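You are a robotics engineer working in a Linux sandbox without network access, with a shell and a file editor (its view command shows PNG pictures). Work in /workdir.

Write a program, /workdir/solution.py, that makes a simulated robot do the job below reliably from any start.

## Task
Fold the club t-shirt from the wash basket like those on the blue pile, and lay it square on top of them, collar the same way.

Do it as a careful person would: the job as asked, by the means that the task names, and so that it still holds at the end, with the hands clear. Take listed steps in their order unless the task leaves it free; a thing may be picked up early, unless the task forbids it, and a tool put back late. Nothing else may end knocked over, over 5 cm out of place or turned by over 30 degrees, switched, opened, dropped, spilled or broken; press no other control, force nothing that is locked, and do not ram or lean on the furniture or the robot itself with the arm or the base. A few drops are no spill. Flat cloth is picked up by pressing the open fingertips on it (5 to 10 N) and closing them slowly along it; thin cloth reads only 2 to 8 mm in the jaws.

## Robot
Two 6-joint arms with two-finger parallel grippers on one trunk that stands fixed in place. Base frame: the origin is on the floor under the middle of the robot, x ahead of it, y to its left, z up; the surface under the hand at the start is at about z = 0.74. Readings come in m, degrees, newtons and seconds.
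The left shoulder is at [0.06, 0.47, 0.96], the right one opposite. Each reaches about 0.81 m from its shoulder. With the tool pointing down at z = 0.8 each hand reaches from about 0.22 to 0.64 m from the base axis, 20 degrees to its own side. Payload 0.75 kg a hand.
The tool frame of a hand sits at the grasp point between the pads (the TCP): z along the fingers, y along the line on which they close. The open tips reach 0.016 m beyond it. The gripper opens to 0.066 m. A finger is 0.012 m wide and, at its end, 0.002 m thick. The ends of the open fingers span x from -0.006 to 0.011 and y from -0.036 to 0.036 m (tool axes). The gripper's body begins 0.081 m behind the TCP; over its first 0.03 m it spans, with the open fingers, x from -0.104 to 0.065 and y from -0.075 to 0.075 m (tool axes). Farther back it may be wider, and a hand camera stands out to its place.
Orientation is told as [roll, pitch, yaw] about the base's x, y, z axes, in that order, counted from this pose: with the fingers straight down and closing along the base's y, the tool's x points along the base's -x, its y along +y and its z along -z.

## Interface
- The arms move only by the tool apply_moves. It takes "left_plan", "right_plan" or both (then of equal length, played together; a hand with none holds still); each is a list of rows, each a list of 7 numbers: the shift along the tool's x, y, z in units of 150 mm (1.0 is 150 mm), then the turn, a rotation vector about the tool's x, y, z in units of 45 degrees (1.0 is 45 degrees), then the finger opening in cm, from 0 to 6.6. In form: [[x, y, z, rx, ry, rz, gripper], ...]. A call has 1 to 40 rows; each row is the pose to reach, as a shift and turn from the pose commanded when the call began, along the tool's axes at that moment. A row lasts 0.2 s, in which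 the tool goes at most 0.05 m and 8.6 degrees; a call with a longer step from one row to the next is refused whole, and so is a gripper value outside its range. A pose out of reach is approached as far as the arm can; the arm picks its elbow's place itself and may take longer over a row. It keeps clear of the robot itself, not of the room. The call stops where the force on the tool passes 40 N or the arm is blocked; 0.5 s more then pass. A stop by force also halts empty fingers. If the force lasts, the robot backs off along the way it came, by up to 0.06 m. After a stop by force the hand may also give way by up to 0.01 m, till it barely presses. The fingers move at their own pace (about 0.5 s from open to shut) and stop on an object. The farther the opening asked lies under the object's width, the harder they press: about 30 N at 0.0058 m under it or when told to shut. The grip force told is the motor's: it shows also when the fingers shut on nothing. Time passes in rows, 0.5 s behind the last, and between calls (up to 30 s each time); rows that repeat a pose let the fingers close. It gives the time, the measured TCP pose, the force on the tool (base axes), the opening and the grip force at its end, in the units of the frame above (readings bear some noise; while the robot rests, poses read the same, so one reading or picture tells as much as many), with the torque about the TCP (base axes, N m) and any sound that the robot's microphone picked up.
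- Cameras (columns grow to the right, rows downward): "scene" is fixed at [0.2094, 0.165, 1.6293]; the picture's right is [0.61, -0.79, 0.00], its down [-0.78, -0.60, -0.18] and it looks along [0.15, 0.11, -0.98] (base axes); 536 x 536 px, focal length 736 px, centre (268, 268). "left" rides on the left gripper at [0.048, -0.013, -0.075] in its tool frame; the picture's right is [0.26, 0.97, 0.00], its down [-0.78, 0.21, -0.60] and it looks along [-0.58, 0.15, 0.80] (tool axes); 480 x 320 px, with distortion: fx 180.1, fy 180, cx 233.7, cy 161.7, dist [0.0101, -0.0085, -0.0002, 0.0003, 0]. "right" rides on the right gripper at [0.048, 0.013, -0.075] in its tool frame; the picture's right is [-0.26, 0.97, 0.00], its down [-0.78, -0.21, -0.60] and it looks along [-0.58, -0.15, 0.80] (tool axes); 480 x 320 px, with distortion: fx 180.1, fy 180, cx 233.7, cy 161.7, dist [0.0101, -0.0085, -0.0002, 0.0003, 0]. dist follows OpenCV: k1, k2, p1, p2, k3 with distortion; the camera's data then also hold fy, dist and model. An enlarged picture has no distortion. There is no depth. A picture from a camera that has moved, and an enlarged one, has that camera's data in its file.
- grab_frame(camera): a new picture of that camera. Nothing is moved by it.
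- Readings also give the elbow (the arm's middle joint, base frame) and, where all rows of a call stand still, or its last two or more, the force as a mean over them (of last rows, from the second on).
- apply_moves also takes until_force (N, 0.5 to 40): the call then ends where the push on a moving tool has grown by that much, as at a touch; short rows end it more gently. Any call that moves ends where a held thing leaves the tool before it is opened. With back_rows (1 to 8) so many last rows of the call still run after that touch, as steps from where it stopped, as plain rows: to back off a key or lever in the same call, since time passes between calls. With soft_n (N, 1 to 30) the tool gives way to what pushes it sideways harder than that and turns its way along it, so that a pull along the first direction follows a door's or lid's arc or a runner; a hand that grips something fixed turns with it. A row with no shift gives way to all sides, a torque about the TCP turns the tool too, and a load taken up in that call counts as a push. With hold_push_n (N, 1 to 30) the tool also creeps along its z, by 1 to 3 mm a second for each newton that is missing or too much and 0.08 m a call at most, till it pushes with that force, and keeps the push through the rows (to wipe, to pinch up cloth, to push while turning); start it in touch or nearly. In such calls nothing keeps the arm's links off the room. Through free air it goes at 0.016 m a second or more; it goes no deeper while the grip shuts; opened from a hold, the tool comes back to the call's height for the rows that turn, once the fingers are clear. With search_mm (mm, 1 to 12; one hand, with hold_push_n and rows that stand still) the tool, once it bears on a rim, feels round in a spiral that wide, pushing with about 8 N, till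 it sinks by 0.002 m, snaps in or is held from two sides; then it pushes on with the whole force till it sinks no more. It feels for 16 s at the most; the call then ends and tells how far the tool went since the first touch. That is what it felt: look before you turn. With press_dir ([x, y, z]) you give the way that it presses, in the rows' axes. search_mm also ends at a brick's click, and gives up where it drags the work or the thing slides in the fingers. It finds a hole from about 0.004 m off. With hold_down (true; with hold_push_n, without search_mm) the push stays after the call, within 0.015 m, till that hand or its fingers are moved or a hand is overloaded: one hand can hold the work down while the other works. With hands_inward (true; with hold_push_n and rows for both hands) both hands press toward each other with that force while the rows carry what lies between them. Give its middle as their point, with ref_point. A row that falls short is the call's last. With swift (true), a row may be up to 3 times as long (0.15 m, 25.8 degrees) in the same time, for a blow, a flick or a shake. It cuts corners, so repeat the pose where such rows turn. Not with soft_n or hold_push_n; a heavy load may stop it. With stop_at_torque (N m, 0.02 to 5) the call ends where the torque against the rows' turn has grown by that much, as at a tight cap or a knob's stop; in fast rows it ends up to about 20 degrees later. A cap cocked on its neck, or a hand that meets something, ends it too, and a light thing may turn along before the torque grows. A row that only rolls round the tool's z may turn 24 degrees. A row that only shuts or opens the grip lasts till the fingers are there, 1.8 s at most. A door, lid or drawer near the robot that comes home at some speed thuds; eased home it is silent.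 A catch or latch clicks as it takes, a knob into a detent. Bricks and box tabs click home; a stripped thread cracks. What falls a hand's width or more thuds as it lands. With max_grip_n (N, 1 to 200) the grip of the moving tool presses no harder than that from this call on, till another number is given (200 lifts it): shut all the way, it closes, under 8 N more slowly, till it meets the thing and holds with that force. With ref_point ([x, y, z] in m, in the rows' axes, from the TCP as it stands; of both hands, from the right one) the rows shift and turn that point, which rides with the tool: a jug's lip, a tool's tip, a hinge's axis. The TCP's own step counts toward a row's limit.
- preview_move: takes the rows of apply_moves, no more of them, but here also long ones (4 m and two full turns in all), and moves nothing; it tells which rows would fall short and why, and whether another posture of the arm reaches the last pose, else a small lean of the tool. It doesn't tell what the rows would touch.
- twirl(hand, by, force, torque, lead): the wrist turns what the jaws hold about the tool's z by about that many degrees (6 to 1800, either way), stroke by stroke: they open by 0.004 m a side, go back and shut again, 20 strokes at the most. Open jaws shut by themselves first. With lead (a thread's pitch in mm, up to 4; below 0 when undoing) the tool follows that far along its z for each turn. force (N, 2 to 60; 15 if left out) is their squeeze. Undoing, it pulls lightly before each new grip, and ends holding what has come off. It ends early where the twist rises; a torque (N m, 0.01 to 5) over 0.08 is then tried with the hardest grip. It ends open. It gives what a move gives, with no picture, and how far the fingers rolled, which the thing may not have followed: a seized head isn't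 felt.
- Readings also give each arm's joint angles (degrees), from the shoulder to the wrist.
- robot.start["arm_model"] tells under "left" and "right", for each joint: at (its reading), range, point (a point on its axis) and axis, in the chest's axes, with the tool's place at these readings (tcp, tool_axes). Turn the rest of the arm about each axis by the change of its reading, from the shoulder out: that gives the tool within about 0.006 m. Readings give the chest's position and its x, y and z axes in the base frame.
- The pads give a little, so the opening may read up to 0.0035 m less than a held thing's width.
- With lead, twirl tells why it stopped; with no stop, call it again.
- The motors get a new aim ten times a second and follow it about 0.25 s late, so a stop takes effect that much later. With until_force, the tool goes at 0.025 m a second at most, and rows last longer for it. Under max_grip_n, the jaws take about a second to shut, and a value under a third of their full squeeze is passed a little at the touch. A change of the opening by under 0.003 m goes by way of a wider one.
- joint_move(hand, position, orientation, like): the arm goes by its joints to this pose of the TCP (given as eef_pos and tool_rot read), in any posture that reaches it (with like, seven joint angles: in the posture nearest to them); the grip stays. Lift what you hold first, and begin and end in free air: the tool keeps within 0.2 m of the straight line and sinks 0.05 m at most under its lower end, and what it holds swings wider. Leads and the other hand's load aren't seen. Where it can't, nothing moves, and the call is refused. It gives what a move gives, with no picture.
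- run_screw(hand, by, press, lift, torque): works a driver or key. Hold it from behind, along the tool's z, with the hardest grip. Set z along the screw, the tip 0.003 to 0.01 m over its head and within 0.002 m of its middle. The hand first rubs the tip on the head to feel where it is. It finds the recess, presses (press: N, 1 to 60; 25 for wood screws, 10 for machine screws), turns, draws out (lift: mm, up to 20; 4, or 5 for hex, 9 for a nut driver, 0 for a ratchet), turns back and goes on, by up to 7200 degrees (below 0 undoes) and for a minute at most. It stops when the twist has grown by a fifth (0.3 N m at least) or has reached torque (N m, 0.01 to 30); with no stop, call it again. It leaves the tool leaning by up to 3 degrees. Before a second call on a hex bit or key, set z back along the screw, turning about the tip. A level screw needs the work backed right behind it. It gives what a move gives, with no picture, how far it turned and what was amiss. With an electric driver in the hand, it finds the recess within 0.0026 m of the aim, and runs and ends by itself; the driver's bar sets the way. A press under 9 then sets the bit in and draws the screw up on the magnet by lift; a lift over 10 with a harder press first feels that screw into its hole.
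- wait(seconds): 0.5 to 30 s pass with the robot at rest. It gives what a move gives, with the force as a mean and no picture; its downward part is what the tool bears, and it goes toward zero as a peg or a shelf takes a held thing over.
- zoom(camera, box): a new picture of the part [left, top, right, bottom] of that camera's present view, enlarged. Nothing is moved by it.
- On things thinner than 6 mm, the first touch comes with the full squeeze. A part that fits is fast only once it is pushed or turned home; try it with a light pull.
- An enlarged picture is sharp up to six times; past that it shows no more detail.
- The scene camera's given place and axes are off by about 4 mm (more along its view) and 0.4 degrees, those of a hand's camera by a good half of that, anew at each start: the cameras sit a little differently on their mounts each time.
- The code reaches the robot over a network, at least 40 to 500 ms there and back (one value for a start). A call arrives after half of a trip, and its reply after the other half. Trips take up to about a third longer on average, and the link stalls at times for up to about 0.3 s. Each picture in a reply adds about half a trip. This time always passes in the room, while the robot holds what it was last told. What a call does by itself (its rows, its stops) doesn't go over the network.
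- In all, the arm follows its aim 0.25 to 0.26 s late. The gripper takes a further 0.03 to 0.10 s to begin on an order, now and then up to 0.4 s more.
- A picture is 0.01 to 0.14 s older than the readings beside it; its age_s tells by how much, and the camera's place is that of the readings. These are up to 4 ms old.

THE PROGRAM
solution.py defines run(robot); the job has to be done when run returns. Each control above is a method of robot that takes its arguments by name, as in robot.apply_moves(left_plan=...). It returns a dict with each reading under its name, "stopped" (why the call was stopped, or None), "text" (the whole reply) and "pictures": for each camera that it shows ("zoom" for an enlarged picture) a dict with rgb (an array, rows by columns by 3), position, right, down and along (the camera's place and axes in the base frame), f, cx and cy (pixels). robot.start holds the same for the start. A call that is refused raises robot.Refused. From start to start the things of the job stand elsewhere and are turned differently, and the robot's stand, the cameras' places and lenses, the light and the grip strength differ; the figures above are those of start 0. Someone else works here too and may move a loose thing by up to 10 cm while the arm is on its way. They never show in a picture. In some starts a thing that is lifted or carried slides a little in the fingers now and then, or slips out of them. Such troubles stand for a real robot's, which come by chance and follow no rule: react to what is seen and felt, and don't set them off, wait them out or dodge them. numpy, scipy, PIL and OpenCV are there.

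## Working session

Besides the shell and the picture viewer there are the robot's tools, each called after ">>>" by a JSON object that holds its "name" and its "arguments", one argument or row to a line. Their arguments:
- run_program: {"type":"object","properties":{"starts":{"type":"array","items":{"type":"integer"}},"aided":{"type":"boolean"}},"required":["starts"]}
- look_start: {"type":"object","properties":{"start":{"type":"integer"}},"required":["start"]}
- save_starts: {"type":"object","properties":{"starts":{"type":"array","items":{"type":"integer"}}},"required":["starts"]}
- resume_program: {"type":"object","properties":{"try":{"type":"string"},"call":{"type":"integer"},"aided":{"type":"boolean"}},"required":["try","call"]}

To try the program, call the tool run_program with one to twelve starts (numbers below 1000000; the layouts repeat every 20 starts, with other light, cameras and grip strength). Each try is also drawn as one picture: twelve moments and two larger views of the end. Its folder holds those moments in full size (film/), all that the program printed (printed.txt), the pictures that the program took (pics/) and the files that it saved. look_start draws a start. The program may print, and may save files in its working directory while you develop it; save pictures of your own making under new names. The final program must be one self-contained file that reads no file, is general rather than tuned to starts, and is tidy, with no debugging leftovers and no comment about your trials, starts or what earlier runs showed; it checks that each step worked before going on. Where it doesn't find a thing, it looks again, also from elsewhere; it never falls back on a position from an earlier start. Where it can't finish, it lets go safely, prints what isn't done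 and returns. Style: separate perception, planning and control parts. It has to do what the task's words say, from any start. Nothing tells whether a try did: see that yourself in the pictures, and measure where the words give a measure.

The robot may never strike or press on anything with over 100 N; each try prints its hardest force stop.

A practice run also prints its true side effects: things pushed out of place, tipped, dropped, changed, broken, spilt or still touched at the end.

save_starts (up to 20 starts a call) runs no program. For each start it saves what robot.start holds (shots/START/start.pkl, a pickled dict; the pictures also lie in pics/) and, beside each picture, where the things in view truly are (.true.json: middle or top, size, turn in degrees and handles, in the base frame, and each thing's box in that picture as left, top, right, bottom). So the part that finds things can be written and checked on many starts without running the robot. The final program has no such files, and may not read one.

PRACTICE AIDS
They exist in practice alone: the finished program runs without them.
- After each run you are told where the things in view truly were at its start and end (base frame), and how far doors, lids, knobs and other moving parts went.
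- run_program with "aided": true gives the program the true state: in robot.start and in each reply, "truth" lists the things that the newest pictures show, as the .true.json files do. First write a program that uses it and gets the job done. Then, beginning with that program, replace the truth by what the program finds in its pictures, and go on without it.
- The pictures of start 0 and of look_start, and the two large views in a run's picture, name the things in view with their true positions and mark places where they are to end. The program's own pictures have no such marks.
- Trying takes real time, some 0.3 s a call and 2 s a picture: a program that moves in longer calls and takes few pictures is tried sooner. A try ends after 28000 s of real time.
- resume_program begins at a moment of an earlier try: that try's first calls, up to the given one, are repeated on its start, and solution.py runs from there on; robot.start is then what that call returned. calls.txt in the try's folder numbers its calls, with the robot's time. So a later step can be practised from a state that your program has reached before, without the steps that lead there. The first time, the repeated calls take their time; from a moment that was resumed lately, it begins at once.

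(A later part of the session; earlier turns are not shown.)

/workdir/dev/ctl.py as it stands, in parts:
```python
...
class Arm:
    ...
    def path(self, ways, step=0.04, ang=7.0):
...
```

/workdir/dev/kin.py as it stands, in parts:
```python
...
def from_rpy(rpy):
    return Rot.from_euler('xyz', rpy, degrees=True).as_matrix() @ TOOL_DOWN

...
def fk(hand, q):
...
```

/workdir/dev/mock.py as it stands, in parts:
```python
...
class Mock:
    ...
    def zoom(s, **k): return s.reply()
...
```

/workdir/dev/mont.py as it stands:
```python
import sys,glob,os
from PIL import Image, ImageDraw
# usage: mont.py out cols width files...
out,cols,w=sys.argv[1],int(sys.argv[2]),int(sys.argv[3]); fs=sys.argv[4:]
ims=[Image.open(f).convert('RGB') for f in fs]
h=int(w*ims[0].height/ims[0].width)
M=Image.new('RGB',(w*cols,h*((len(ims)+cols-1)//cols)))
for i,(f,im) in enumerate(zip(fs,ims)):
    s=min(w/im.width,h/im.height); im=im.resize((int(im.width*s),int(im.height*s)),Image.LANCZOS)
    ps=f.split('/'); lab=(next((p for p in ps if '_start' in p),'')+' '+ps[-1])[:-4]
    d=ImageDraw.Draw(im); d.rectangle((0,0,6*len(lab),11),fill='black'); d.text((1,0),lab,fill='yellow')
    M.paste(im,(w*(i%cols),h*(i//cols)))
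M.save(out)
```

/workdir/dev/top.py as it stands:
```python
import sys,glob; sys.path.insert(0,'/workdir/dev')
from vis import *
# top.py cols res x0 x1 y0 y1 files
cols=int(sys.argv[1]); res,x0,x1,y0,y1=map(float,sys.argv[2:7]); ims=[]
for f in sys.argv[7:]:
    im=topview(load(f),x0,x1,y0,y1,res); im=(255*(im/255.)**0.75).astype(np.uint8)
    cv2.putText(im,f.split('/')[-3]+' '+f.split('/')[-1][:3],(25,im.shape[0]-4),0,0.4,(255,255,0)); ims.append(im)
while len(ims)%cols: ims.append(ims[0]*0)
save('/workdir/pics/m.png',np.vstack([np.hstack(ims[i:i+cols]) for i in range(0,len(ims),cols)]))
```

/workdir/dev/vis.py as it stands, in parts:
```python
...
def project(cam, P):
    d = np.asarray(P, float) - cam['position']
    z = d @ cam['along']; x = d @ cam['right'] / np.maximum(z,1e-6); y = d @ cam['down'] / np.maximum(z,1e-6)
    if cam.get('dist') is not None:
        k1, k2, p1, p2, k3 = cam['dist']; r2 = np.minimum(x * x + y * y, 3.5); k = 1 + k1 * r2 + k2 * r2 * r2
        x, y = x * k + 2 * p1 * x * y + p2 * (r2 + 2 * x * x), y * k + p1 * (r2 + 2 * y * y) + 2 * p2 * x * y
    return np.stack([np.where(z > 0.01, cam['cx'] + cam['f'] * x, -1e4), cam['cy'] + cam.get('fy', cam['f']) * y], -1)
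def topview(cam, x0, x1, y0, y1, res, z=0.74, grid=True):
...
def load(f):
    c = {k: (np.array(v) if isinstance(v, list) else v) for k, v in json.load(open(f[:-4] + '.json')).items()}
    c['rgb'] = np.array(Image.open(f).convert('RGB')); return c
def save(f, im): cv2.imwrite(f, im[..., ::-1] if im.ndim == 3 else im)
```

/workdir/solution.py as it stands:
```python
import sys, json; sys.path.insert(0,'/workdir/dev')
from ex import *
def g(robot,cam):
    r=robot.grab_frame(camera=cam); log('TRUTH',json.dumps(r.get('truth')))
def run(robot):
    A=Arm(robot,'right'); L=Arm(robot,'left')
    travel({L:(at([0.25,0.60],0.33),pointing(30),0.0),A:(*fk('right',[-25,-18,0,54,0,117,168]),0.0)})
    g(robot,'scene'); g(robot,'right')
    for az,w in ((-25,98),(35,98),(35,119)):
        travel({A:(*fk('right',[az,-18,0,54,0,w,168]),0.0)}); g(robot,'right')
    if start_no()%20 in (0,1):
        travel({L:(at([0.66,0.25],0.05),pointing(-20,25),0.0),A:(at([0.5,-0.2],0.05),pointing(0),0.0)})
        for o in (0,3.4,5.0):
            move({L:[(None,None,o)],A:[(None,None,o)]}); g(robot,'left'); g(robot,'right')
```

View /workdir/pics/m.png

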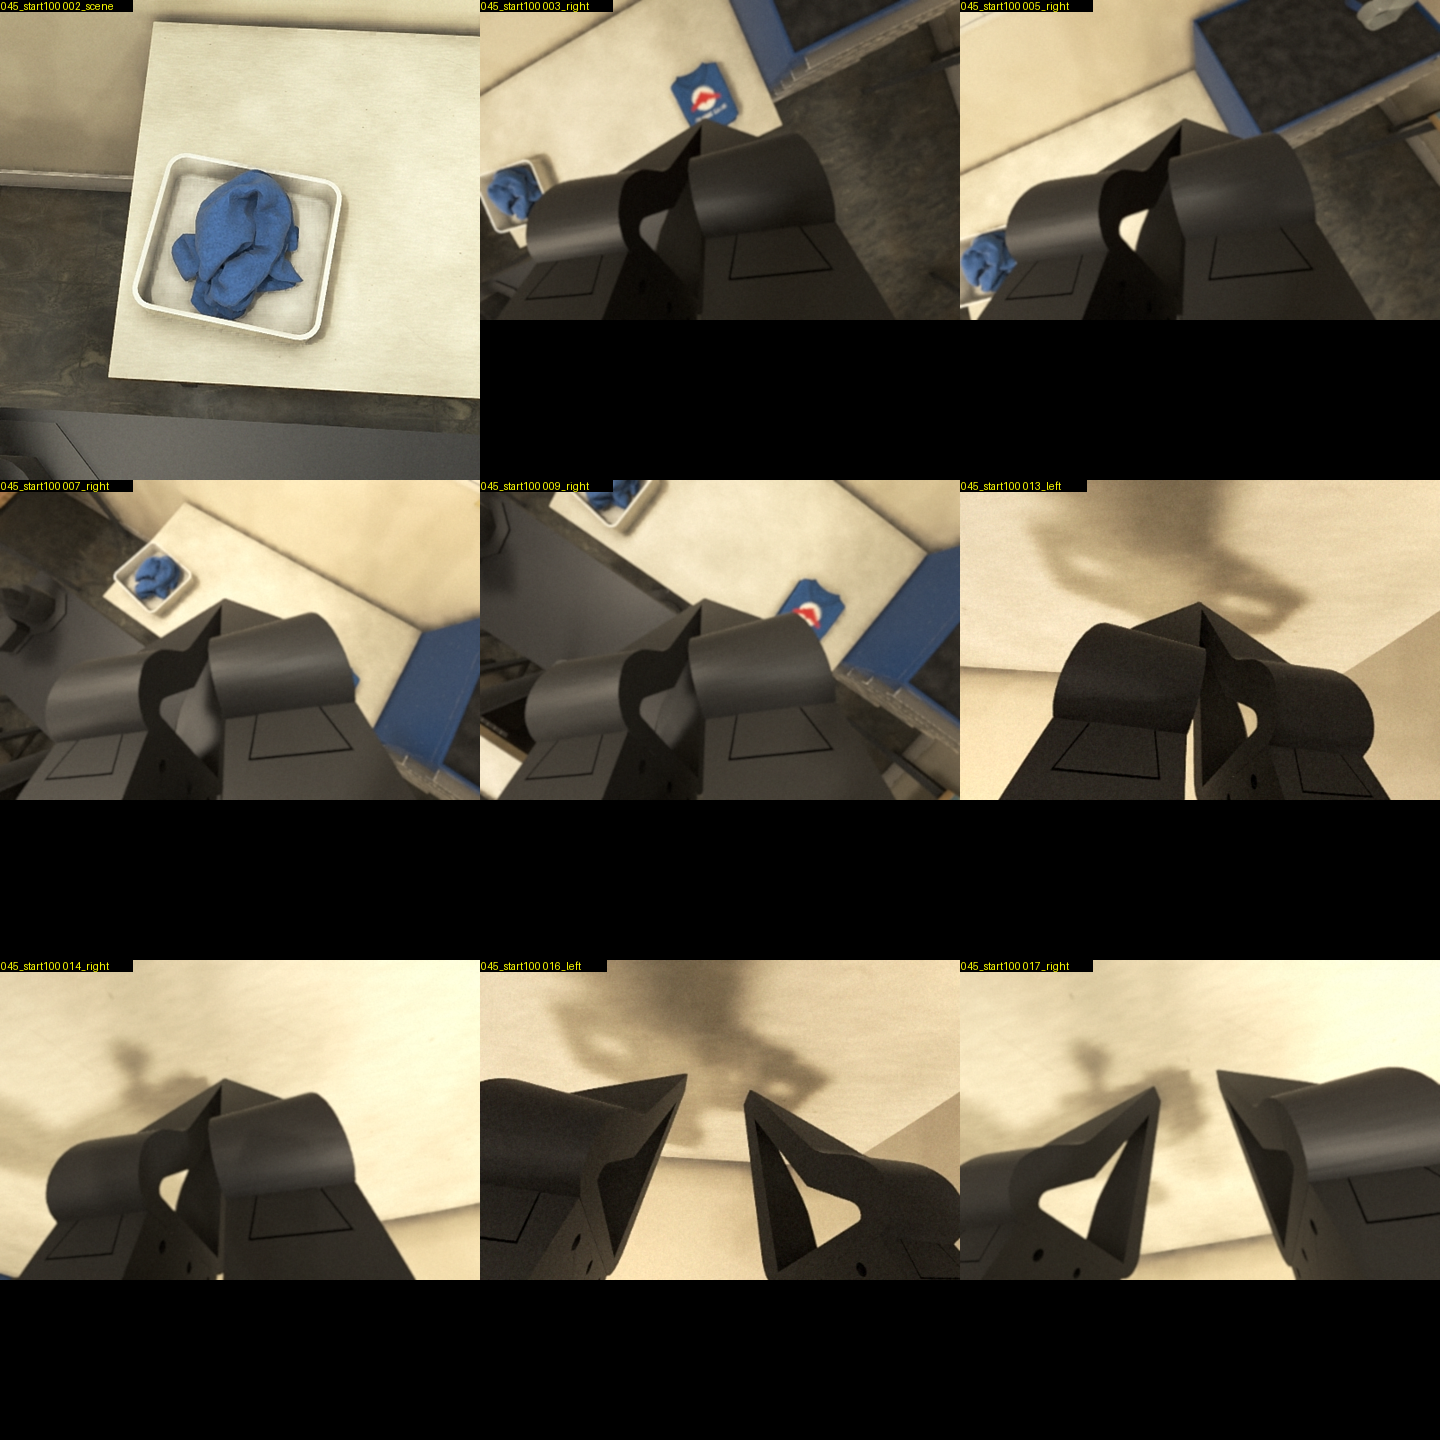

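```bash
cd /workdir && for r in 016_start12 018_start12 026_start12 028_start12 032_start12 034_start12 035_start12 036_start12 043_start12 044_start12; do echo "=== $r"; cat runs/$r/solution.py; done
```

```text
=== 016_start12
import sys; sys.path.insert(0,'/workdir/dev')
from ex import *
def run(robot):
    A=Arm(robot,'right'); L=Arm(robot,'left')
    i,j=to_diagonal(robot,L,A); sp=np.linalg.norm(L.p-A.p)
    o=np.array([0.28,-0.03])
    go2(L,A,[pair(L,A,o+0.12*V,sp,0.40),pair(L,A,o+0.29*V,sp,0.35),pair(L,A,o+0.29*V,sp,0.31),pair(L,A,o,sp,0.03)])
    move({A:[(None,None,6.0),(A.p+[0,-0.03,0.12],)]})
    s=look(robot,A); C=np.array(s['own_corners'])[:,:2]; nk=np.array(s['neck'][:2])
    sh=nk+0.5*(C[3-j]-nk)
    if MOCK: sh=np.array([0.62,-0.2]); C[j]=o
    d=unit(sh-C[j]); sh=sh+0.015*d
    pinch({A:(sh,bearing(d))},3.4,{A:100}); sp=np.linalg.norm((L.p-A.p)[:2]); log('span',sp)
    go2(L,A,[pair(L,A,o+0.05*V,sp,0.25),pair(L,A,o+0.12*V,sp,0.48)]); tr(robot,('scene',)); robot.grab_frame(camera='left')
    save_state([L,A])
    go2(L,A,[pair(L,A,o+0.27*V+[0,0.03],sp,0.44),pair(L,A,o+0.31*V+[0,0.03],sp,0.37),pair(L,A,o,sp,0.03),pair(L,A,o,sp,0.03,g=6.0),pair(L,A,o-0.03*U,sp+0.06,0.15)])
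    travel({L:home(L)}); look(robot,A); save_state([L,A])
=== 018_start12
import sys; sys.path.insert(0,'/workdir/dev')
from ex import *
from vis import project
def zoom_at(robot,cam,p,size):
    c=robot.grab_frame(camera=cam)['pictures'][cam]; u,v=project(c,np.array(p)); r=size/2*c['f']/np.linalg.norm(np.array(p)-c['position'])
    return robot.zoom(camera=cam,box=[int(u-r),int(v-r),int(u+r),int(v+r)])
def run(robot):
    A=Arm(robot,'right'); L=Arm(robot,'left')
    if MOCK: travel({L:home(L),A:home(A)})
    else: set_state([L,A],{'left': ([0.33, 0.42, 1.04], [0.0, 0.0, 0.0], 5.0), 'right': ([0.26123, -0.35648, 1.32855], [6.047, 26.364, -137.155], 0.0)})
    zoom_at(robot,'scene',[0.29,-0.05,0.745],0.16)
    u,v=heading(-79),heading(11)
    pl=np.array([0.527,0.026])+0.02*u-0.004*v; pr=np.array([0.575,-0.345])
    pinch({L:(pl,-79),A:(pr,101)},3.6,{L:-80,A:100}); robot.zoom(camera='left',box=[150,60,300,160])
    sp=np.linalg.norm((L.p-A.p)[:2])+0.015; o=np.array([0.28,-0.03])
    go2(L,A,[pair(L,A,o+0.15*V,sp,0.25),pair(L,A,o+0.05*V,sp,0.46)]); robot.grab_frame(camera='left')
    go2(L,A,[pair(L,A,o-0.04*V,sp,0.38),pair(L,A,o+0.29*V,sp,0.03),pair(L,A,o+0.29*V,sp,0.03,g=5.0),pair(L,A,o+0.29*V-0.03*U,sp+0.06,0.15)])
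    travel({L:home(L)}); look(robot,A); save_state([L,A]); robot.grab_frame(camera='scene')
=== 026_start12
import sys; sys.path.insert(0,'/workdir/dev')
from ex import *
def run(robot):
    L,A=resumed(robot)
    u,v=heading(-69),heading(21)
    pl=np.array([0.41,-0.004])+0.016*u-0.085*v; pr=np.array([0.56,-0.396])-0.104*v-0.035*u
    pinch({L:(pl,-69),A:(pr,111)},4.0,{L:-80,A:100})
    sp=np.linalg.norm((L.p-A.p)[:2])+0.012; y=0.06
    go2(L,A,[P([.38,0.02],-77,sp,.2,.2),P([.25,y],-90,sp,.38,.40)])
    ws=[P([.25,y],-90,sp,.30,.35),P([.48,y],-90,sp,.18,.20)]
    go2(L,A,ws,step=0.03); robot.grab_frame(camera='left')
    ws=[P([.45-.165*np.sin(t),y],-90,sp,.03+.15*np.cos(t),.03+.17*np.cos(t),roll=np.degrees(t)/9) for t in np.radians([0,20,40,60,75,90])]
    go2(L,A,ws[:4],step=0.03); robot.grab_frame(camera='left')
    go2(L,A,ws[4:],step=0.03); robot.grab_frame(camera='left')
    go2(L,A,[((None,None,4.0),)*2,P([.27,y+.01],-90,sp+.02,.15,.15)])
    s=finish(robot,L,A); zoom_at(robot,'scene',[0.37,-0.13,0.76],0.5)
=== 028_start12
import sys; sys.path.insert(0,'/workdir/dev')
from ex import *
def run(robot):
    L,A=resumed(robot)
    u,v=heading(-69),heading(21)
    pl=np.array([0.41,-0.004])+0.016*u-0.085*v; pr=np.array([0.56,-0.396])-0.102*v-0.035*u
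    pinch({L:(pl,-69),A:(pr,111)},4.0,{L:-80,A:100})
    sp=np.linalg.norm((L.p-A.p)[:2])+0.012; b=-107; u,v=heading(b),heading(b+90); e=np.array([0.39,0.06])
    go2(L,A,[P([.38,0.02],-77,sp,.2,.2),P([.33,0.07],-100,sp,.38,.40)])
    go2(L,A,[P([.33,0.07],-100,sp,.30,.35),P(e+0.21*v,b,sp,.19,.215),P(e+0.15*v,b,sp,.12,.145),P(e+0.07*v,b,sp,.065,.08),P(e,b,sp,.03,.035,roll=10)],step=0.03); robot.grab_frame(camera='left')
    go2(L,A,[((None,None,4.0),)*2,P(e-0.015*v-0.01*u,b,sp+.02,.15,.15)])
    s=finish(robot,L,A); nk=np.array(s['neck'][:2])
    m=e+u*(0.18 if MOCK else (nk-e)@u-0.222); pl=m+0.002*v; pr=m+0.15*v
    pinch({L:(pl,b+90),A:(pr,b+90)},5.0,{L:-20,A:0},tilt={L:25,A:-20}); robot.grab_frame(camera='right')
    def Q(y,h,g=None,s=0): return (at([0.30-s,y],h),pointing(-10,25),g),(at([0.452+s,y],h),pointing(0,-20),g)
    go2(L,A,[((L.p+[-0.015,-0.03,0.12],),(A.p+[-0.015,-0.03,0.12],)),Q(-0.19,0.28)],step=0.03); tr(robot,('scene',)); robot.grab_frame(camera='left')
    go2(L,A,[Q(-0.15,0.22),Q(0.06,0.04)],step=0.03); robot.grab_frame(camera='right')
    go2(L,A,[((None,None,4.0),)*2,Q(0.07,0.15,s=0.02)])
    s=finish(robot,L,A); zoom_at(robot,'scene',[0.37,-0.05,0.76],0.32)
=== 032_start12
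import sys; sys.path.insert(0,'/workdir/dev')
from ex import *
def run(robot):
    L,A=resumed(robot)
    u,v=heading(-69),heading(21)
    pl=np.array([0.41,-0.004])+0.016*u-0.085*v; pr=np.array([0.56,-0.396])-0.102*v-0.035*u
    pinch({L:(pl,-69),A:(pr,111)},4.0,{L:-80,A:100})
    sp=np.linalg.norm((L.p-A.p)[:2])+0.012; b=-90; u,v=heading(b),heading(b+90); e=np.array([0.28,-0.02])
    go2(L,A,[P([.38,0.0],-77,sp,.2,.2),P([.28,-.02],b,sp,.38,.40)])
    go2(L,A,[P([.28,-.02],b,sp,.30,.35),P(e+0.27*v,b,sp,.19,.215)],step=0.03); tr(robot,('left',))
    go2(L,A,[P(e+0.19*v,b,sp,.15,.175)],step=0.03); tr(robot,('left',))
    go2(L,A,[P(e+0.10*v,b,sp,.085,.105)],step=0.03); tr(robot,('left',))
    go2(L,A,[P(e,b,sp,.03,.035,roll=10)],step=0.03); tr(robot,('left',))
    go2(L,A,[((None,None,4.0),)*2,P(e-0.015*v-0.01*u,b,sp+.02,.15,.15)])
    s=finish(robot,L,A); zoom_at(robot,'scene',[0.37,-0.2,0.76],0.5)
    nk=np.array([.37,-.44]) if MOCK else np.array(s['neck'][:2])
    m=nk-0.205*u
    pinch({A:(m,0)},5.0)
    move({A:[(at(m+0.03*u,0.11),),(at(m+0.02*u,0.165),)]},step=0.03); tr(robot,('scene',))
    move({A:[(at(m-0.07*u,0.135),),(at(m-0.16*u,0.085),),(at(m-0.28*u,0.035),),(None,None,4.0),(at(m-0.29*u,0.13),)]},step=0.03)
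    s=finish(robot,L,A); zoom_at(robot,'scene',[0.37,-0.05,0.76],0.32)
=== 034_start12
import sys; sys.path.insert(0,'/workdir/dev')
from ex import *
def run(robot):
    L,A=resumed(robot)
    u,v=heading(-69),heading(21)
    pl=np.array([0.41,-0.004])+0.016*u-0.092*v; pr=np.array([0.56,-0.396])-0.102*v-0.035*u
    pinch({L:(pl,-69),A:(pr,111)},4.0,{L:-80,A:100})
    sp=np.linalg.norm((L.p-A.p)[:2])+0.012; b=-107; u,v=heading(b),heading(b+90); e=np.array([0.385,0.06])
    go2(L,A,[P([.38,0.02],-77,sp,.2,.2),P([.36,.06],-103,sp,.38,.40)])
    go2(L,A,[P([.37,.06],-105,sp,.30,.35),P(e+0.27*v,b,sp,.19,.215)],step=0.03)
    go2(L,A,[P(e+0.19*v,b,sp,.155,.175,roll=20),P(e+0.10*v,b,sp,.10,.11,roll=35)],step=0.03); tr(robot,('left',))
    go2(L,A,[P(e,b,sp,.035,.035,roll=12)],step=0.03); tr(robot,('left',))
    go2(L,A,[((None,None,4.0),)*2,P(e-0.015*v-0.01*u,b,sp+.02,.15,.15)])
    s=finish(robot,L,A); zoom_at(robot,'scene',[0.41,-0.17,0.76],0.5)
    nk=np.array([.35,-.36]) if MOCK else np.array(s['neck'][:2])
    m=e+u*((nk-e)@u-0.212)+0.086*v; w=0.07
    pinch({L:(m-w*v,b+90),A:(m+w*v,b+90)},4.0,{L:-20,A:0},tilt={L:25,A:-20})
    def Q(c,h,g=None,s=0): return (at(c-(w+s)*v,h+0.1*(h-0.04)),pointing(b+90,25),g),(at(c+(w+s)*v,h),pointing(b+90,-20),g)
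    go2(L,A,[Q(m+0.035*u,0.11),Q(m+0.07*u,0.17)],step=0.03); tr(robot,('scene',))
    go2(L,A,[Q(m-0.02*u,0.14),Q(m-0.10*u,0.09)],step=0.03); tr(robot,('scene',))
    go2(L,A,[Q(m-0.16*u,0.06),Q(m-0.205*u,0.035)],step=0.03)
    go2(L,A,[((None,None,4.0),)*2,Q(m-0.207*u,0.14,s=0.02)])
    s=finish(robot,L,A); zoom_at(robot,'scene',[0.43,-0.07,0.76],0.32)
=== 035_start12
import sys; sys.path.insert(0,'/workdir/dev')
from ex import *
def run(robot):
    L,A=resumed(robot)
    b=-107; u,v=heading(b),heading(b+90); e=np.array([0.385,0.06]); nk=np.array([0.348,-0.359])
    m=e+u*((nk-e)@u-0.222)+0.09*v; w=0.076
    pinch({L:(m-w*v,b+90),A:(m+w*v,b+90)},5.0,{L:-20,A:0},tilt={L:25,A:-20})
    def Q(c,h,g=None,s=0,d=(0,0)): return (at(c-(w+s)*v,h+d[0]),pointing(b+90,35),g),(at(c+(w+s)*v,h+d[1]),pointing(b+90,-20),g)
    go2(L,A,[Q(m+0.02*u,0.11),Q(m+0.04*u,0.185,d=(.033,.016))],step=0.03); tr(robot,('scene',)); robot.grab_frame(camera='left')
    go2(L,A,[Q(m-0.02*u,0.178,d=(.028,.012)),Q(m-0.09*u,0.145,d=(.022,.007))],step=0.03); tr(robot,('scene',)); robot.grab_frame(camera='left')
    go2(L,A,[Q(m-0.15*u,0.09,d=(.02,.006)),Q(m-0.195*u,0.035,d=(.012,.005))],step=0.03)
    go2(L,A,[((None,None,4.0),)*2,Q(m-0.197*u,0.14,s=0.02)])
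    s=finish(robot,L,A); zoom_at(robot,'scene',[0.45,-0.05,0.76],0.32)
=== 036_start12
import sys; sys.path.insert(0,'/workdir/dev')
from ex import *
def run(robot):
    L,A=resumed(robot)
    carry(A,[0.686,-0.626],-91,[([0.39,-0.63],-90)])
    shove(A,[([0.454,-0.033],-107),([0.54,-0.2],-50),([0.62,-0.36],0)])
    shove(A,[([0.60,-0.36],0),([0.65,-0.42],0),([0.652,-0.6],0),([0.652,-0.845],10)])
    travel({A:aim(A,at([.6,-.86],0.02),0.55,-90)}); robot.zoom(camera='right',box=[105,0,363,172]); s=tr(robot,('right',)); save_state([L,A])
=== 043_start12
import sys; sys.path.insert(0,'/workdir/dev')
from ex import *
def pl(robot):
    r=robot.grab_frame(camera='right'); log([(t['name'][:6],t['centre']) for t in r['truth']])
def run(robot):
    L,A=resumed(robot)
    if not MOCK: set_state([A],{'right': ([0.46102, -0.73965, 1.19357], [18.135, -12.67, -92.03], 0.0)})
    pinch({A:(np.array([0.597,-0.836]),-81)},4.5,slack=10); pl(robot)
    R=turn(UP,-9)@A.R
    def W(x,y,h): return (at([x,y+0.009],h),R)
    move({A:[W(0.585,-0.87,0.135),W(0.53,-0.905,0.145),W(0.45,-0.91,0.15),W(0.39,-0.905,0.13),W(0.342,-0.90,0.10),W(0.342,-0.90,0.082)]},step=0.04); pl(robot)
    move({A:[(None,None,5.5),(A.p+0.1*UP,)]},step=0.025)
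    pile_look(robot,A); save_state([L,A])
=== 044_start12
import sys; sys.path.insert(0,'/workdir/dev')
from ex import *
def run(robot):
    L,A=resumed(robot)
    if not MOCK: set_state([A],{'right': ([0.4339, -0.6199, 1.01176], [18.329, 49.567, 113.52], 0.0)})
    for i,c in enumerate(([0.495,-0.876],[0.43,-0.887],[0.37,-0.895])):
        p=at(c,0.042+0.028); R=pointing(9)
        hover({A:(p,R)},2.0,0.04); lag=A.pos-A.p
        move({A:[(p-lag-0.004*UP,)]},step=0.02)
        move({A:[(None,None,6.6),(A.p+0.08*UP,)]})
    pile_look(robot,A); save_state([L,A])
```

```bash
cd /workdir && python3 dev/mont.py pics/m.png 5 300 runs/04[56]_*/pics/002_scene.png; python3 dev/mont.py pics/m2.png 4 400 runs/04[56]_*/pics/003_right.png
```

```text
(no output)
```

View /workdir/pics/m.png

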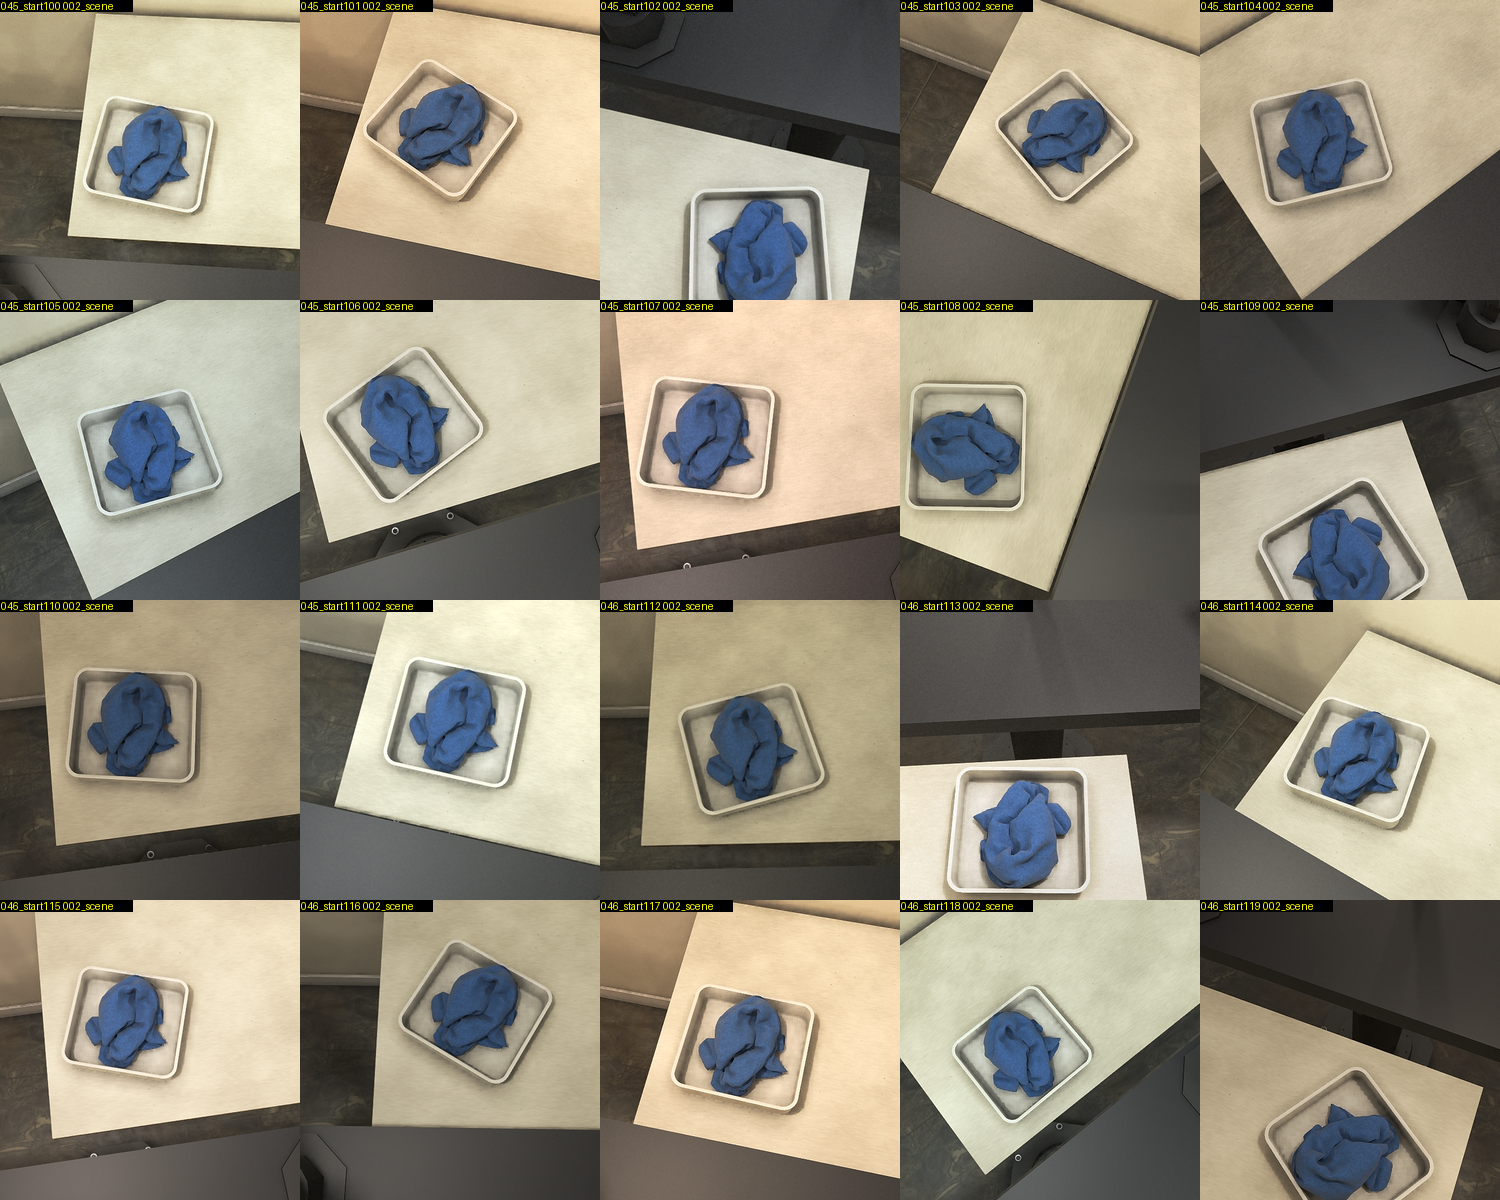

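View /workdir/pics/m2.png

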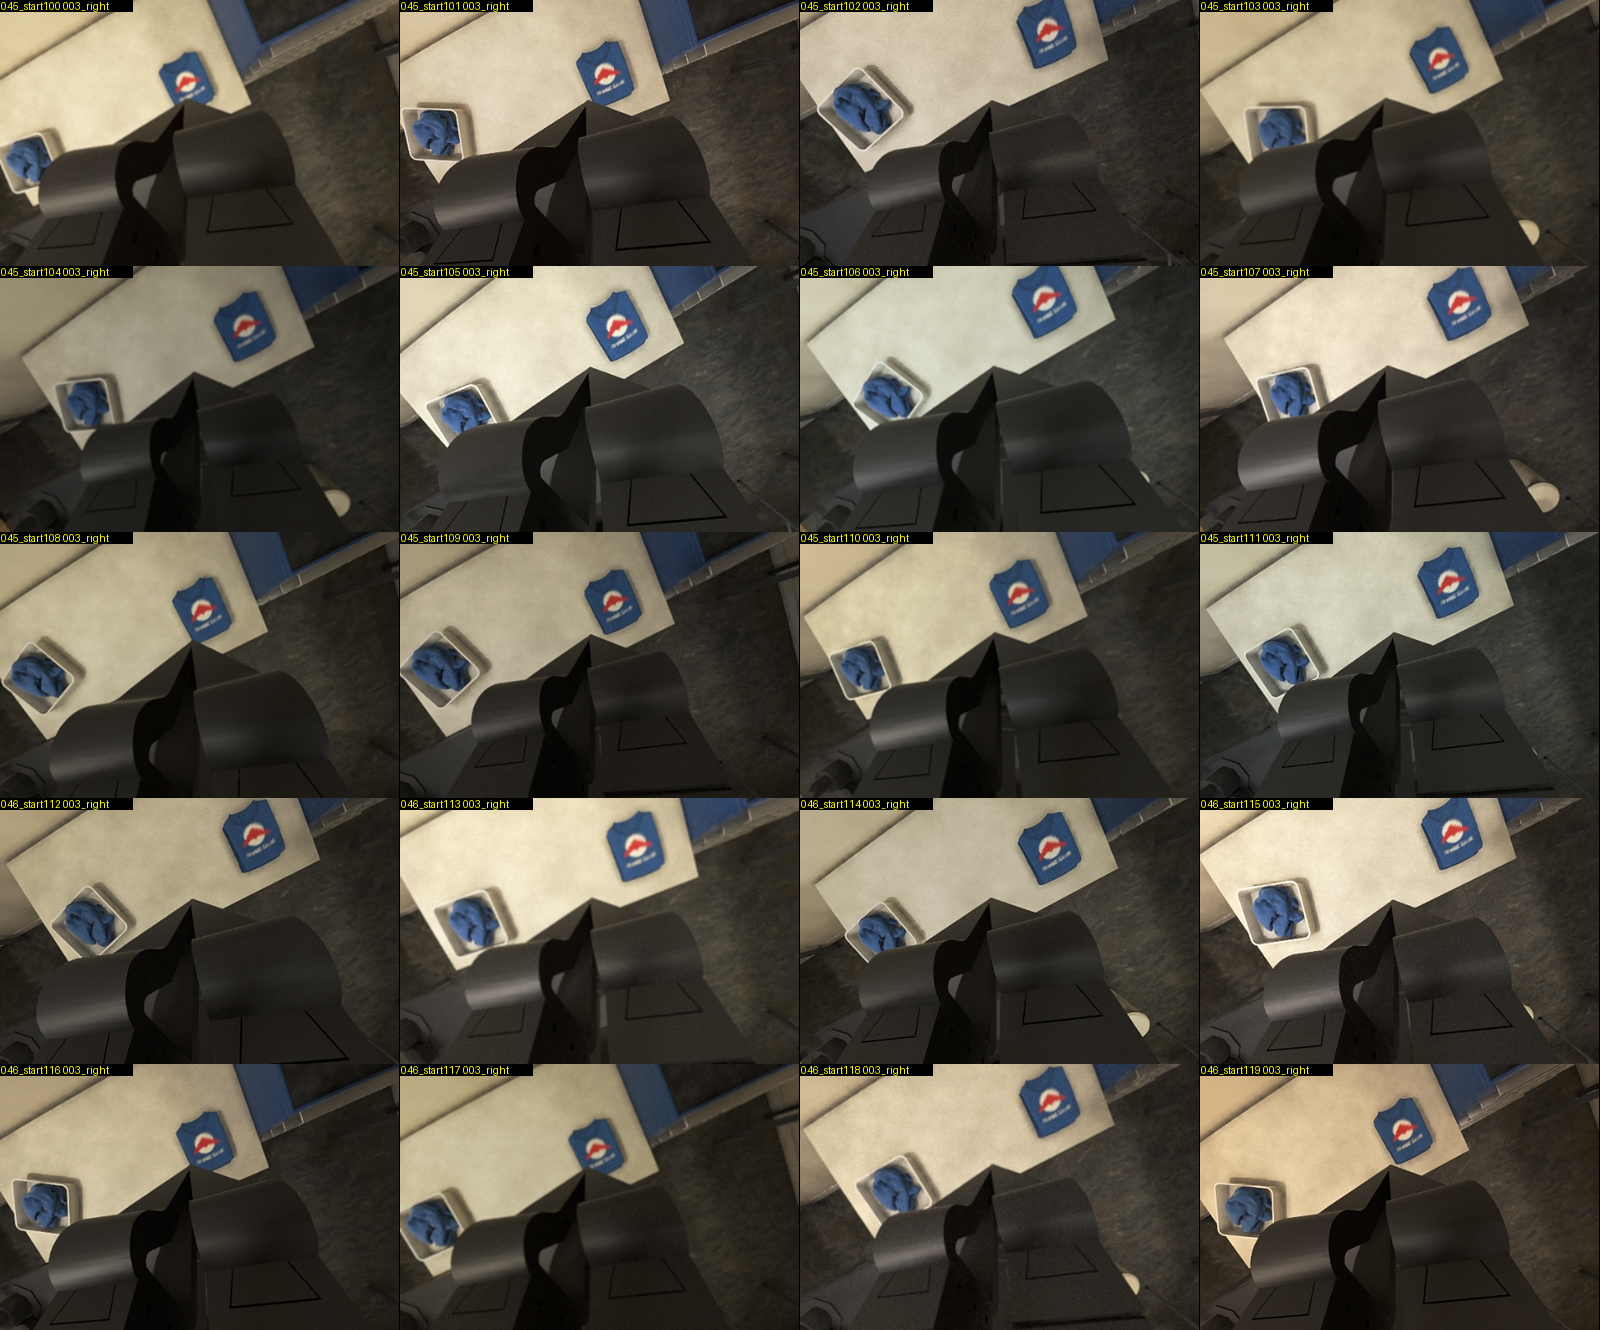

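```bash
cd /workdir && ls -d runs/01* | tr '\n' ' '; ls runs/016_start12/pics | grep png | tr '\n' ' '; cat runs/016_start12/pics/0*_zoom.json | head -c 600; python3 -c "
from PIL import Image; import glob
for f in glob.glob('runs/016_start12/pics/*zoom.png')[:1]+glob.glob('runs/034_start12/pics/*zoom.png')+glob.glob('runs/043_start12/pics/*zoom.png'): print(f, Image.open(f).size)"; python3 dev/top.py 5 0.003 0.15 0.85 -0.65 0.25 runs/016_*/pics/*_zoom.png
```

```text
runs/010_start5 runs/011_start5 runs/012_start5 runs/013_start5 runs/014_start1 runs/014_start18 runs/014_start5 runs/015_start0 runs/015_start10 runs/015_start18 runs/015_start2 runs/015_start3 runs/015_start5 runs/016_start12 runs/016_start15 runs/016_start2 runs/016_start3 runs/016_start5 runs/016_start7 runs/017_start12 runs/018_start12 runs/019_start12 000_left.png 000_right.png 000_scene.png 017_right.png 018_zoom.png 030_right.png 031_zoom.png 043_right.png 044_zoom.png 057_right.png 058_zoom.png 066_scene.png 067_left.png 072_right.png 073_zoom.png {"position": [0.2787, -0.3502, 1.4105], "right": [0.4539, -0.8908, -0.0193], "down": [-0.8737, -0.4492, 0.1865], "along": [-0.1749, -0.0678, -0.9823], "f": 287.0, "cx": 229.8, "cy": 258.8, "age_s": 0.03}{"position": [0.2691, -0.351, 1.4137], "right": [0.4581, -0.8887, -0.0175], "down": [-0.8752, -0.4544, 0.1661], "along": [-0.1556, -0.0607, -0.9859], "f": 287.0, "cx": 229.8, "cy": 258.8, "age_s": 0.038}{"position": [0.2719, -0.3504, 1.4161], "right": [0.4586, -0.8884, -0.0208], "down": [-0.8745, -0.4554, 0.1666], "along": [-0.1576, -0.0582, -0.9857], "f": 287.0, "cx": 229.8, "cy": 258.8, "age_runs/016_start12/pics/044_zoom.png (480, 320)
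runs/034_start12/pics/126_zoom.png (536, 536)
runs/034_start12/pics/112_zoom.png (536, 536)
runs/043_start12/pics/167_zoom.png (480, 320)
runs/043_start12/pics/170_zoom.png (480, 320)
```

View /workdir/pics/m.png

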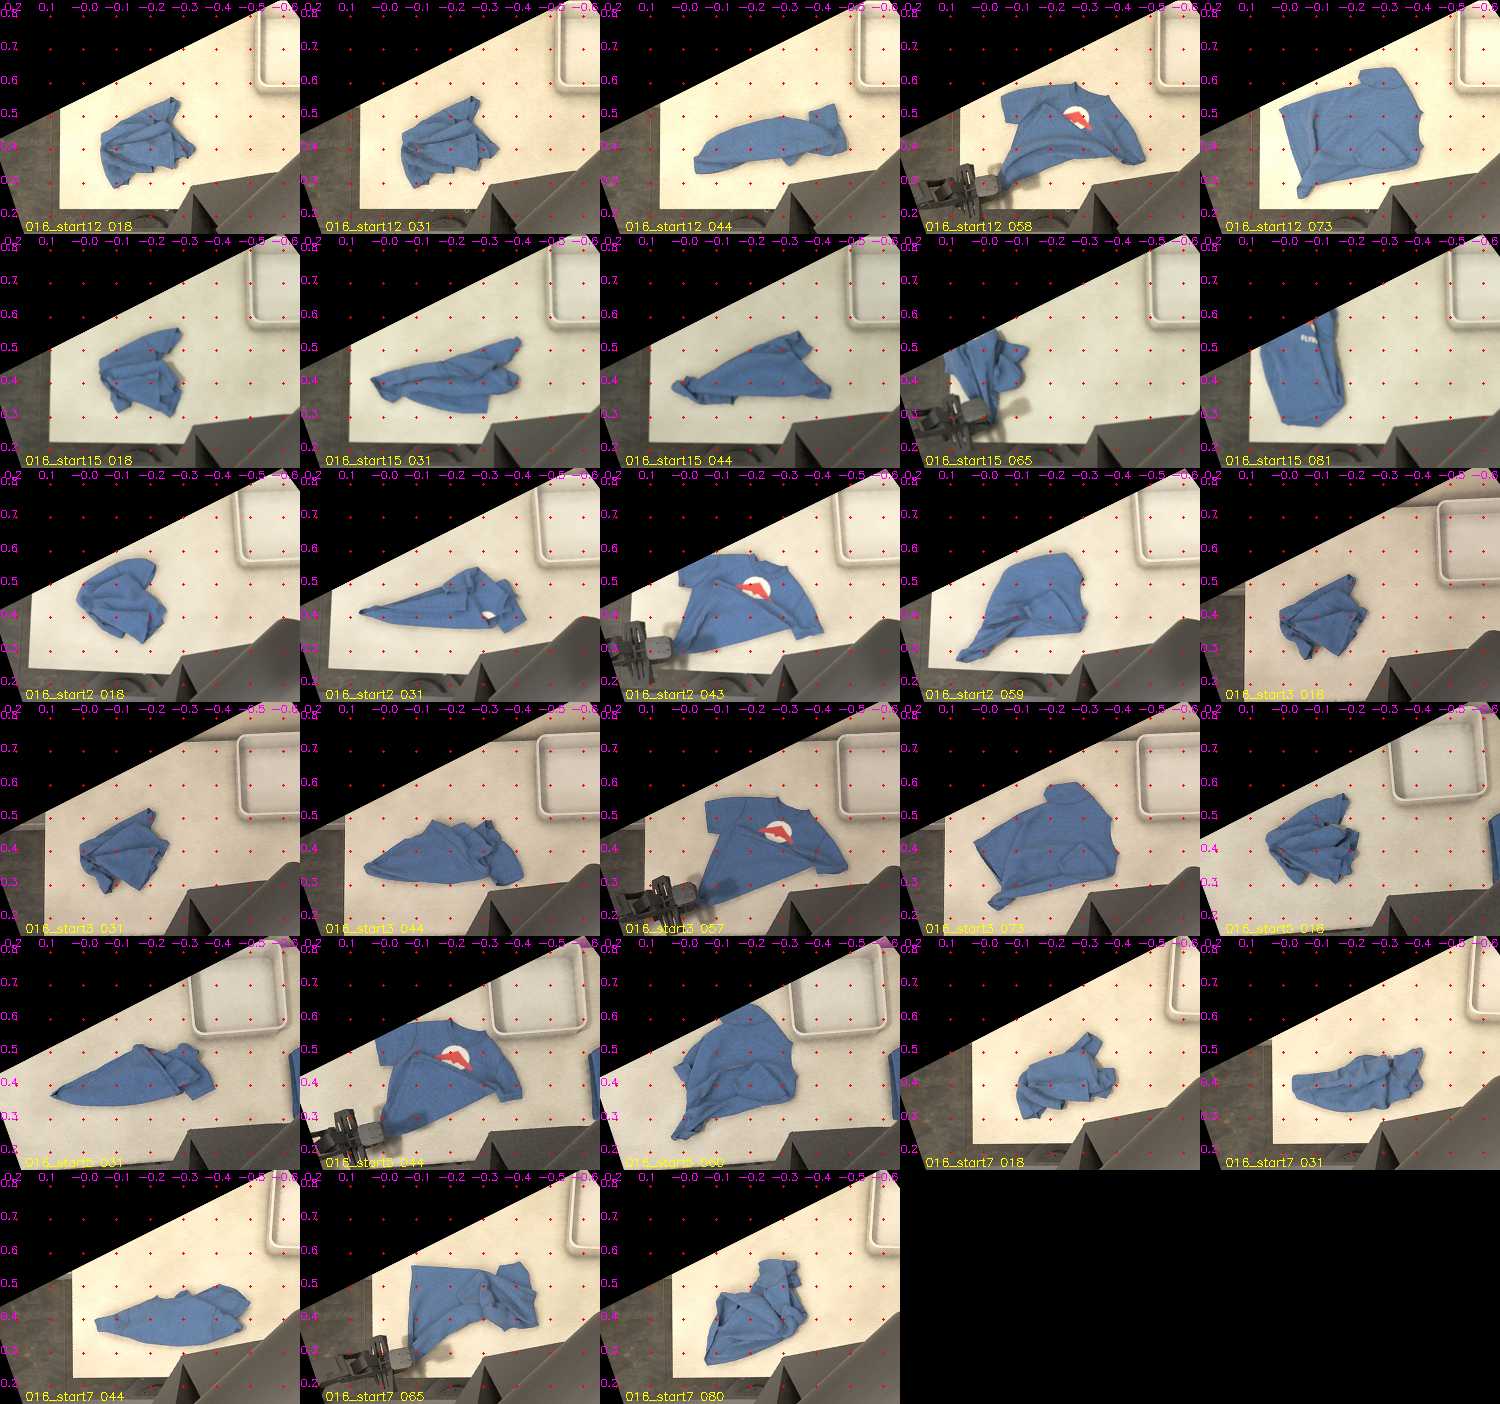

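```bash
cd /workdir && python3 - <<'E'
import sys,pickle; sys.path.insert(0,'dev')
from kin import *
np.set_printoptions(precision=3,suppress=True,linewidth=200)
for n in range(0,20,2):
    s=pickle.load(open(f'shots/{n}/start.pkl','rb'))
    for h in ('right',):
        c=s['pictures'][h]; R=from_rpy(s[h+'_tool_rot']); p=np.array(s[h+'_eef_pos'])
        print(n,h,R.T@(np.array(c['position'])-p),R.T@c['along'],R.T@c['right'],c['f'],c['cx'],c['cy'],c['dist'])
print(type(c['position']),c.keys())
E
python3 dev/mont.py pics/m2.png 3 480 shots/{0,4,12}/pics/000_right.png runs/045_start10[01]/pics/020_right.png runs/045_start100/pics/019_left.png
```

```text
0 right [ 0.047  0.014 -0.075] [-0.576 -0.153  0.803] [-0.256  0.967  0.   ] 180.1 233.7 161.7 [ 0.01  -0.009 -0.     0.     0.   ]
2 right [ 0.048  0.014 -0.075] [-0.575 -0.153  0.804] [-0.258  0.966 -0.001] 180.1 233.7 161.7 [ 0.01  -0.009 -0.     0.     0.   ]
4 right [ 0.048  0.013 -0.075] [-0.577 -0.152  0.802] [-0.255  0.967 -0.   ] 180.1 233.7 161.7 [ 0.01  -0.009 -0.     0.     0.   ]
6 right [ 0.048  0.011 -0.075] [-0.578 -0.154  0.802] [-0.257  0.966  0.   ] 180.1 233.7 161.7 [ 0.01  -0.009 -0.     0.     0.   ]
8 right [ 0.049  0.013 -0.075] [-0.575 -0.152  0.804] [-0.257  0.966 -0.001] 180.1 233.7 161.7 [ 0.01  -0.009 -0.     0.     0.   ]
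10 right [ 0.049  0.012 -0.075] [-0.575 -0.152  0.804] [-0.255  0.967  0.   ] 180.1 233.7 161.7 [ 0.01  -0.009 -0.     0.     0.   ]
12 right [ 0.047  0.014 -0.075] [-0.577 -0.152  0.803] [-0.254  0.967  0.   ] 180.1 233.7 161.7 [ 0.01  -0.009 -0.     0.     0.   ]
14 right [ 0.047  0.012 -0.075] [-0.576 -0.153  0.803] [-0.255  0.967  0.001] 180.1 233.7 161.7 [ 0.01  -0.009 -0.     0.     0.   ]
16 right [ 0.047  0.012 -0.075] [-0.576 -0.155  0.802] [-0.259  0.966  0.001] 180.1 233.7 161.7 [ 0.01  -0.009 -0.     0.     0.   ]
18 right [ 0.047  0.013 -0.075] [-0.577 -0.154  0.802] [-0.256  0.967  0.001] 180.1 233.7 161.7 [ 0.01  -0.009 -0.     0.     0.   ]
<class 'numpy.ndarray'> dict_keys(['position', 'right', 'down', 'along', 'f', 'cx', 'cy', 'fy', 'dist', 'model', 'age_s', 'rgb'])
```

View /workdir/pics/m2.png

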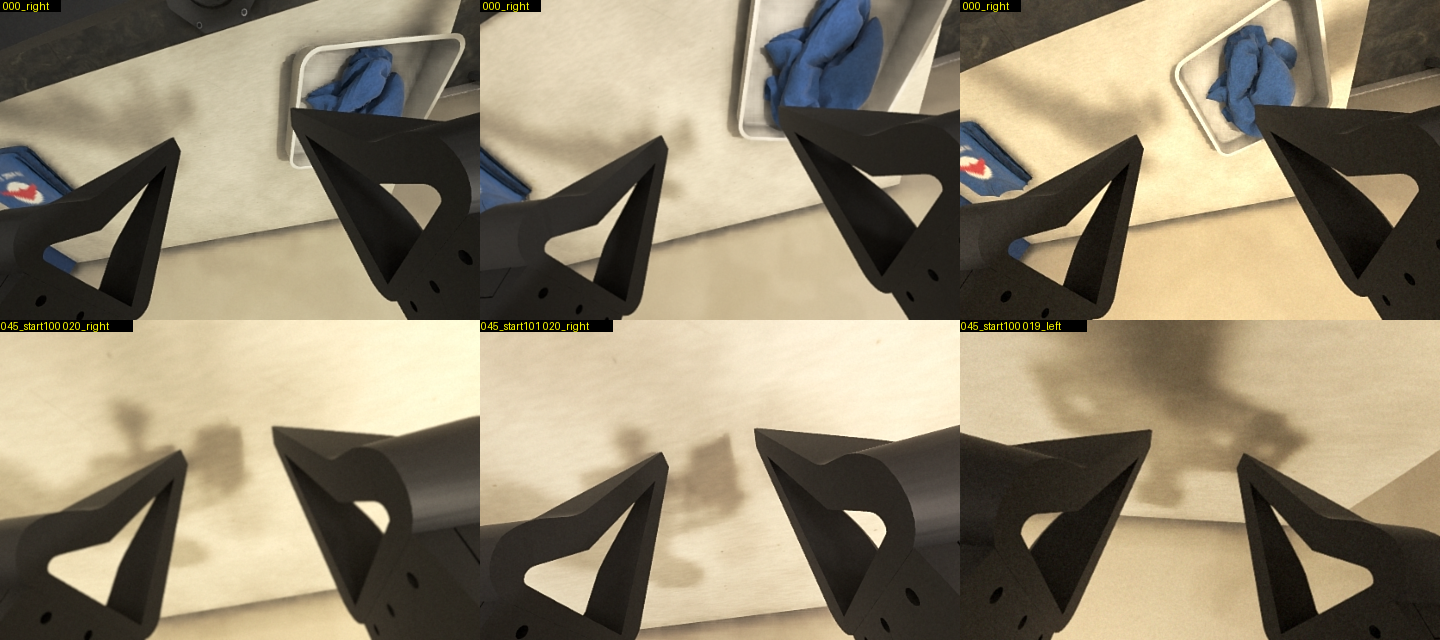

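```bash
cd /workdir && cat > /tmp/s.py <<'E'
import sys; sys.path.insert(0,'/workdir/dev')
from kin import *; from vis import *
m=np.full((320,480),255,np.uint8)
cv2.fillPoly(m,[np.array([(0,212),(75,195),(175,136),(184,148),(158,300),(140,320),(0,320)]),np.array([(290,106),(480,110),(480,320),(400,320),(385,295),(292,125)])],0)
m=np.pad(m,1); D=cv2.distanceTransform(m,cv2.DIST_L2,5)[1:-1,1:-1]
def cam(q):
    p,R=fk('right',q)
    return dict(position=p+R@[.048,.013,-.075],right=R@[-.256,.967,0],down=R@[-.776,-.206,-.596],along=R@[-.576,-.153,.803],f=180,cx=233.7,cy=161.7)
X,Y=np.meshgrid(np.arange(.22,.79,.04),np.arange(-.55,.16,.04)); P=np.stack([X.ravel(),Y.ravel(),X.ravel()*0+.74],1)
def clear(c,P):
    uv=project(c,P); ok=(uv[:,0]>0)&(uv[:,0]<479)&(uv[:,1]>0)&(uv[:,1]<319)
    return np.where(ok,D[uv[:,1].clip(0,319).astype(int),uv[:,0].clip(0,479).astype(int)],0)
def score(x):
    q=[x[0],x[1],0,x[2],x[3],x[4],x[5]]; c=cam(q); p,R=fk('right',q)
    d=P-c['position']; obl=np.degrees(np.arctan2(np.hypot(d[:,0],d[:,1]),-d[:,2]))
    return -(np.minimum(clear(c,P),22).mean()/22)+0.003*obl.mean()+1e-4*abs(x[5])+10*max(0,p[0]-.66)
from scipy.optimize import differential_evolution as de
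ims=[]
for q4,q6 in (((0,.1),(120,170)),((0,.1),(-170,-120)),((-110,110),(-100,100)),((-110,110),(-170,170))):
    r=de(score,[(-30,90),(-60,30),(30,110),q4,(30,120),q6],seed=1,maxiter=120,tol=1e-4,polish=False); x=r.x
    q=[x[0],x[1],0,x[2],x[3],x[4],x[5]]; c=cam(q); print(np.round(q),r.fun,c['position'].round(2),fk('right',q)[0].round(2),(clear(c,P)>20).mean(),(clear(c,P)>5).mean())
    c['rgb']=np.dstack([np.minimum(D*8,255).astype(np.uint8)]*3); ims.append(topview(c,0.1,0.9,-1.15,0.45,0.004))
save('/workdir/pics/m.png',np.vstack([np.hstack(ims[:2]),np.hstack(ims[2:])]))
E
python3 /tmp/s.py
```

```text
[ 82. -23.   0.  31.   0. 110. 138.] -0.8881148208021309 [ 0.05 -0.36  1.54] [ 0.08 -0.32  1.46] 0.9925925925925926 1.0
[   1.  -33.    0.   30.    0.  100. -170.] -0.8738221952706537 [ 0.06 -0.49  1.57] [ 0.13 -0.47  1.52] 0.9555555555555556 1.0
[  -7.  -59.    0.   90.  -31.  120. -100.] -0.8258058313566445 [ 0.   -0.56  1.33] [ 0.05 -0.56  1.26] 0.9111111111111111 1.0
[-10. -18.   0.  30.  86. 119. 126.] -0.8891381412265603 [ 0.08 -0.34  1.54] [ 0.1  -0.3   1.46] 0.9814814814814815 1.0
```

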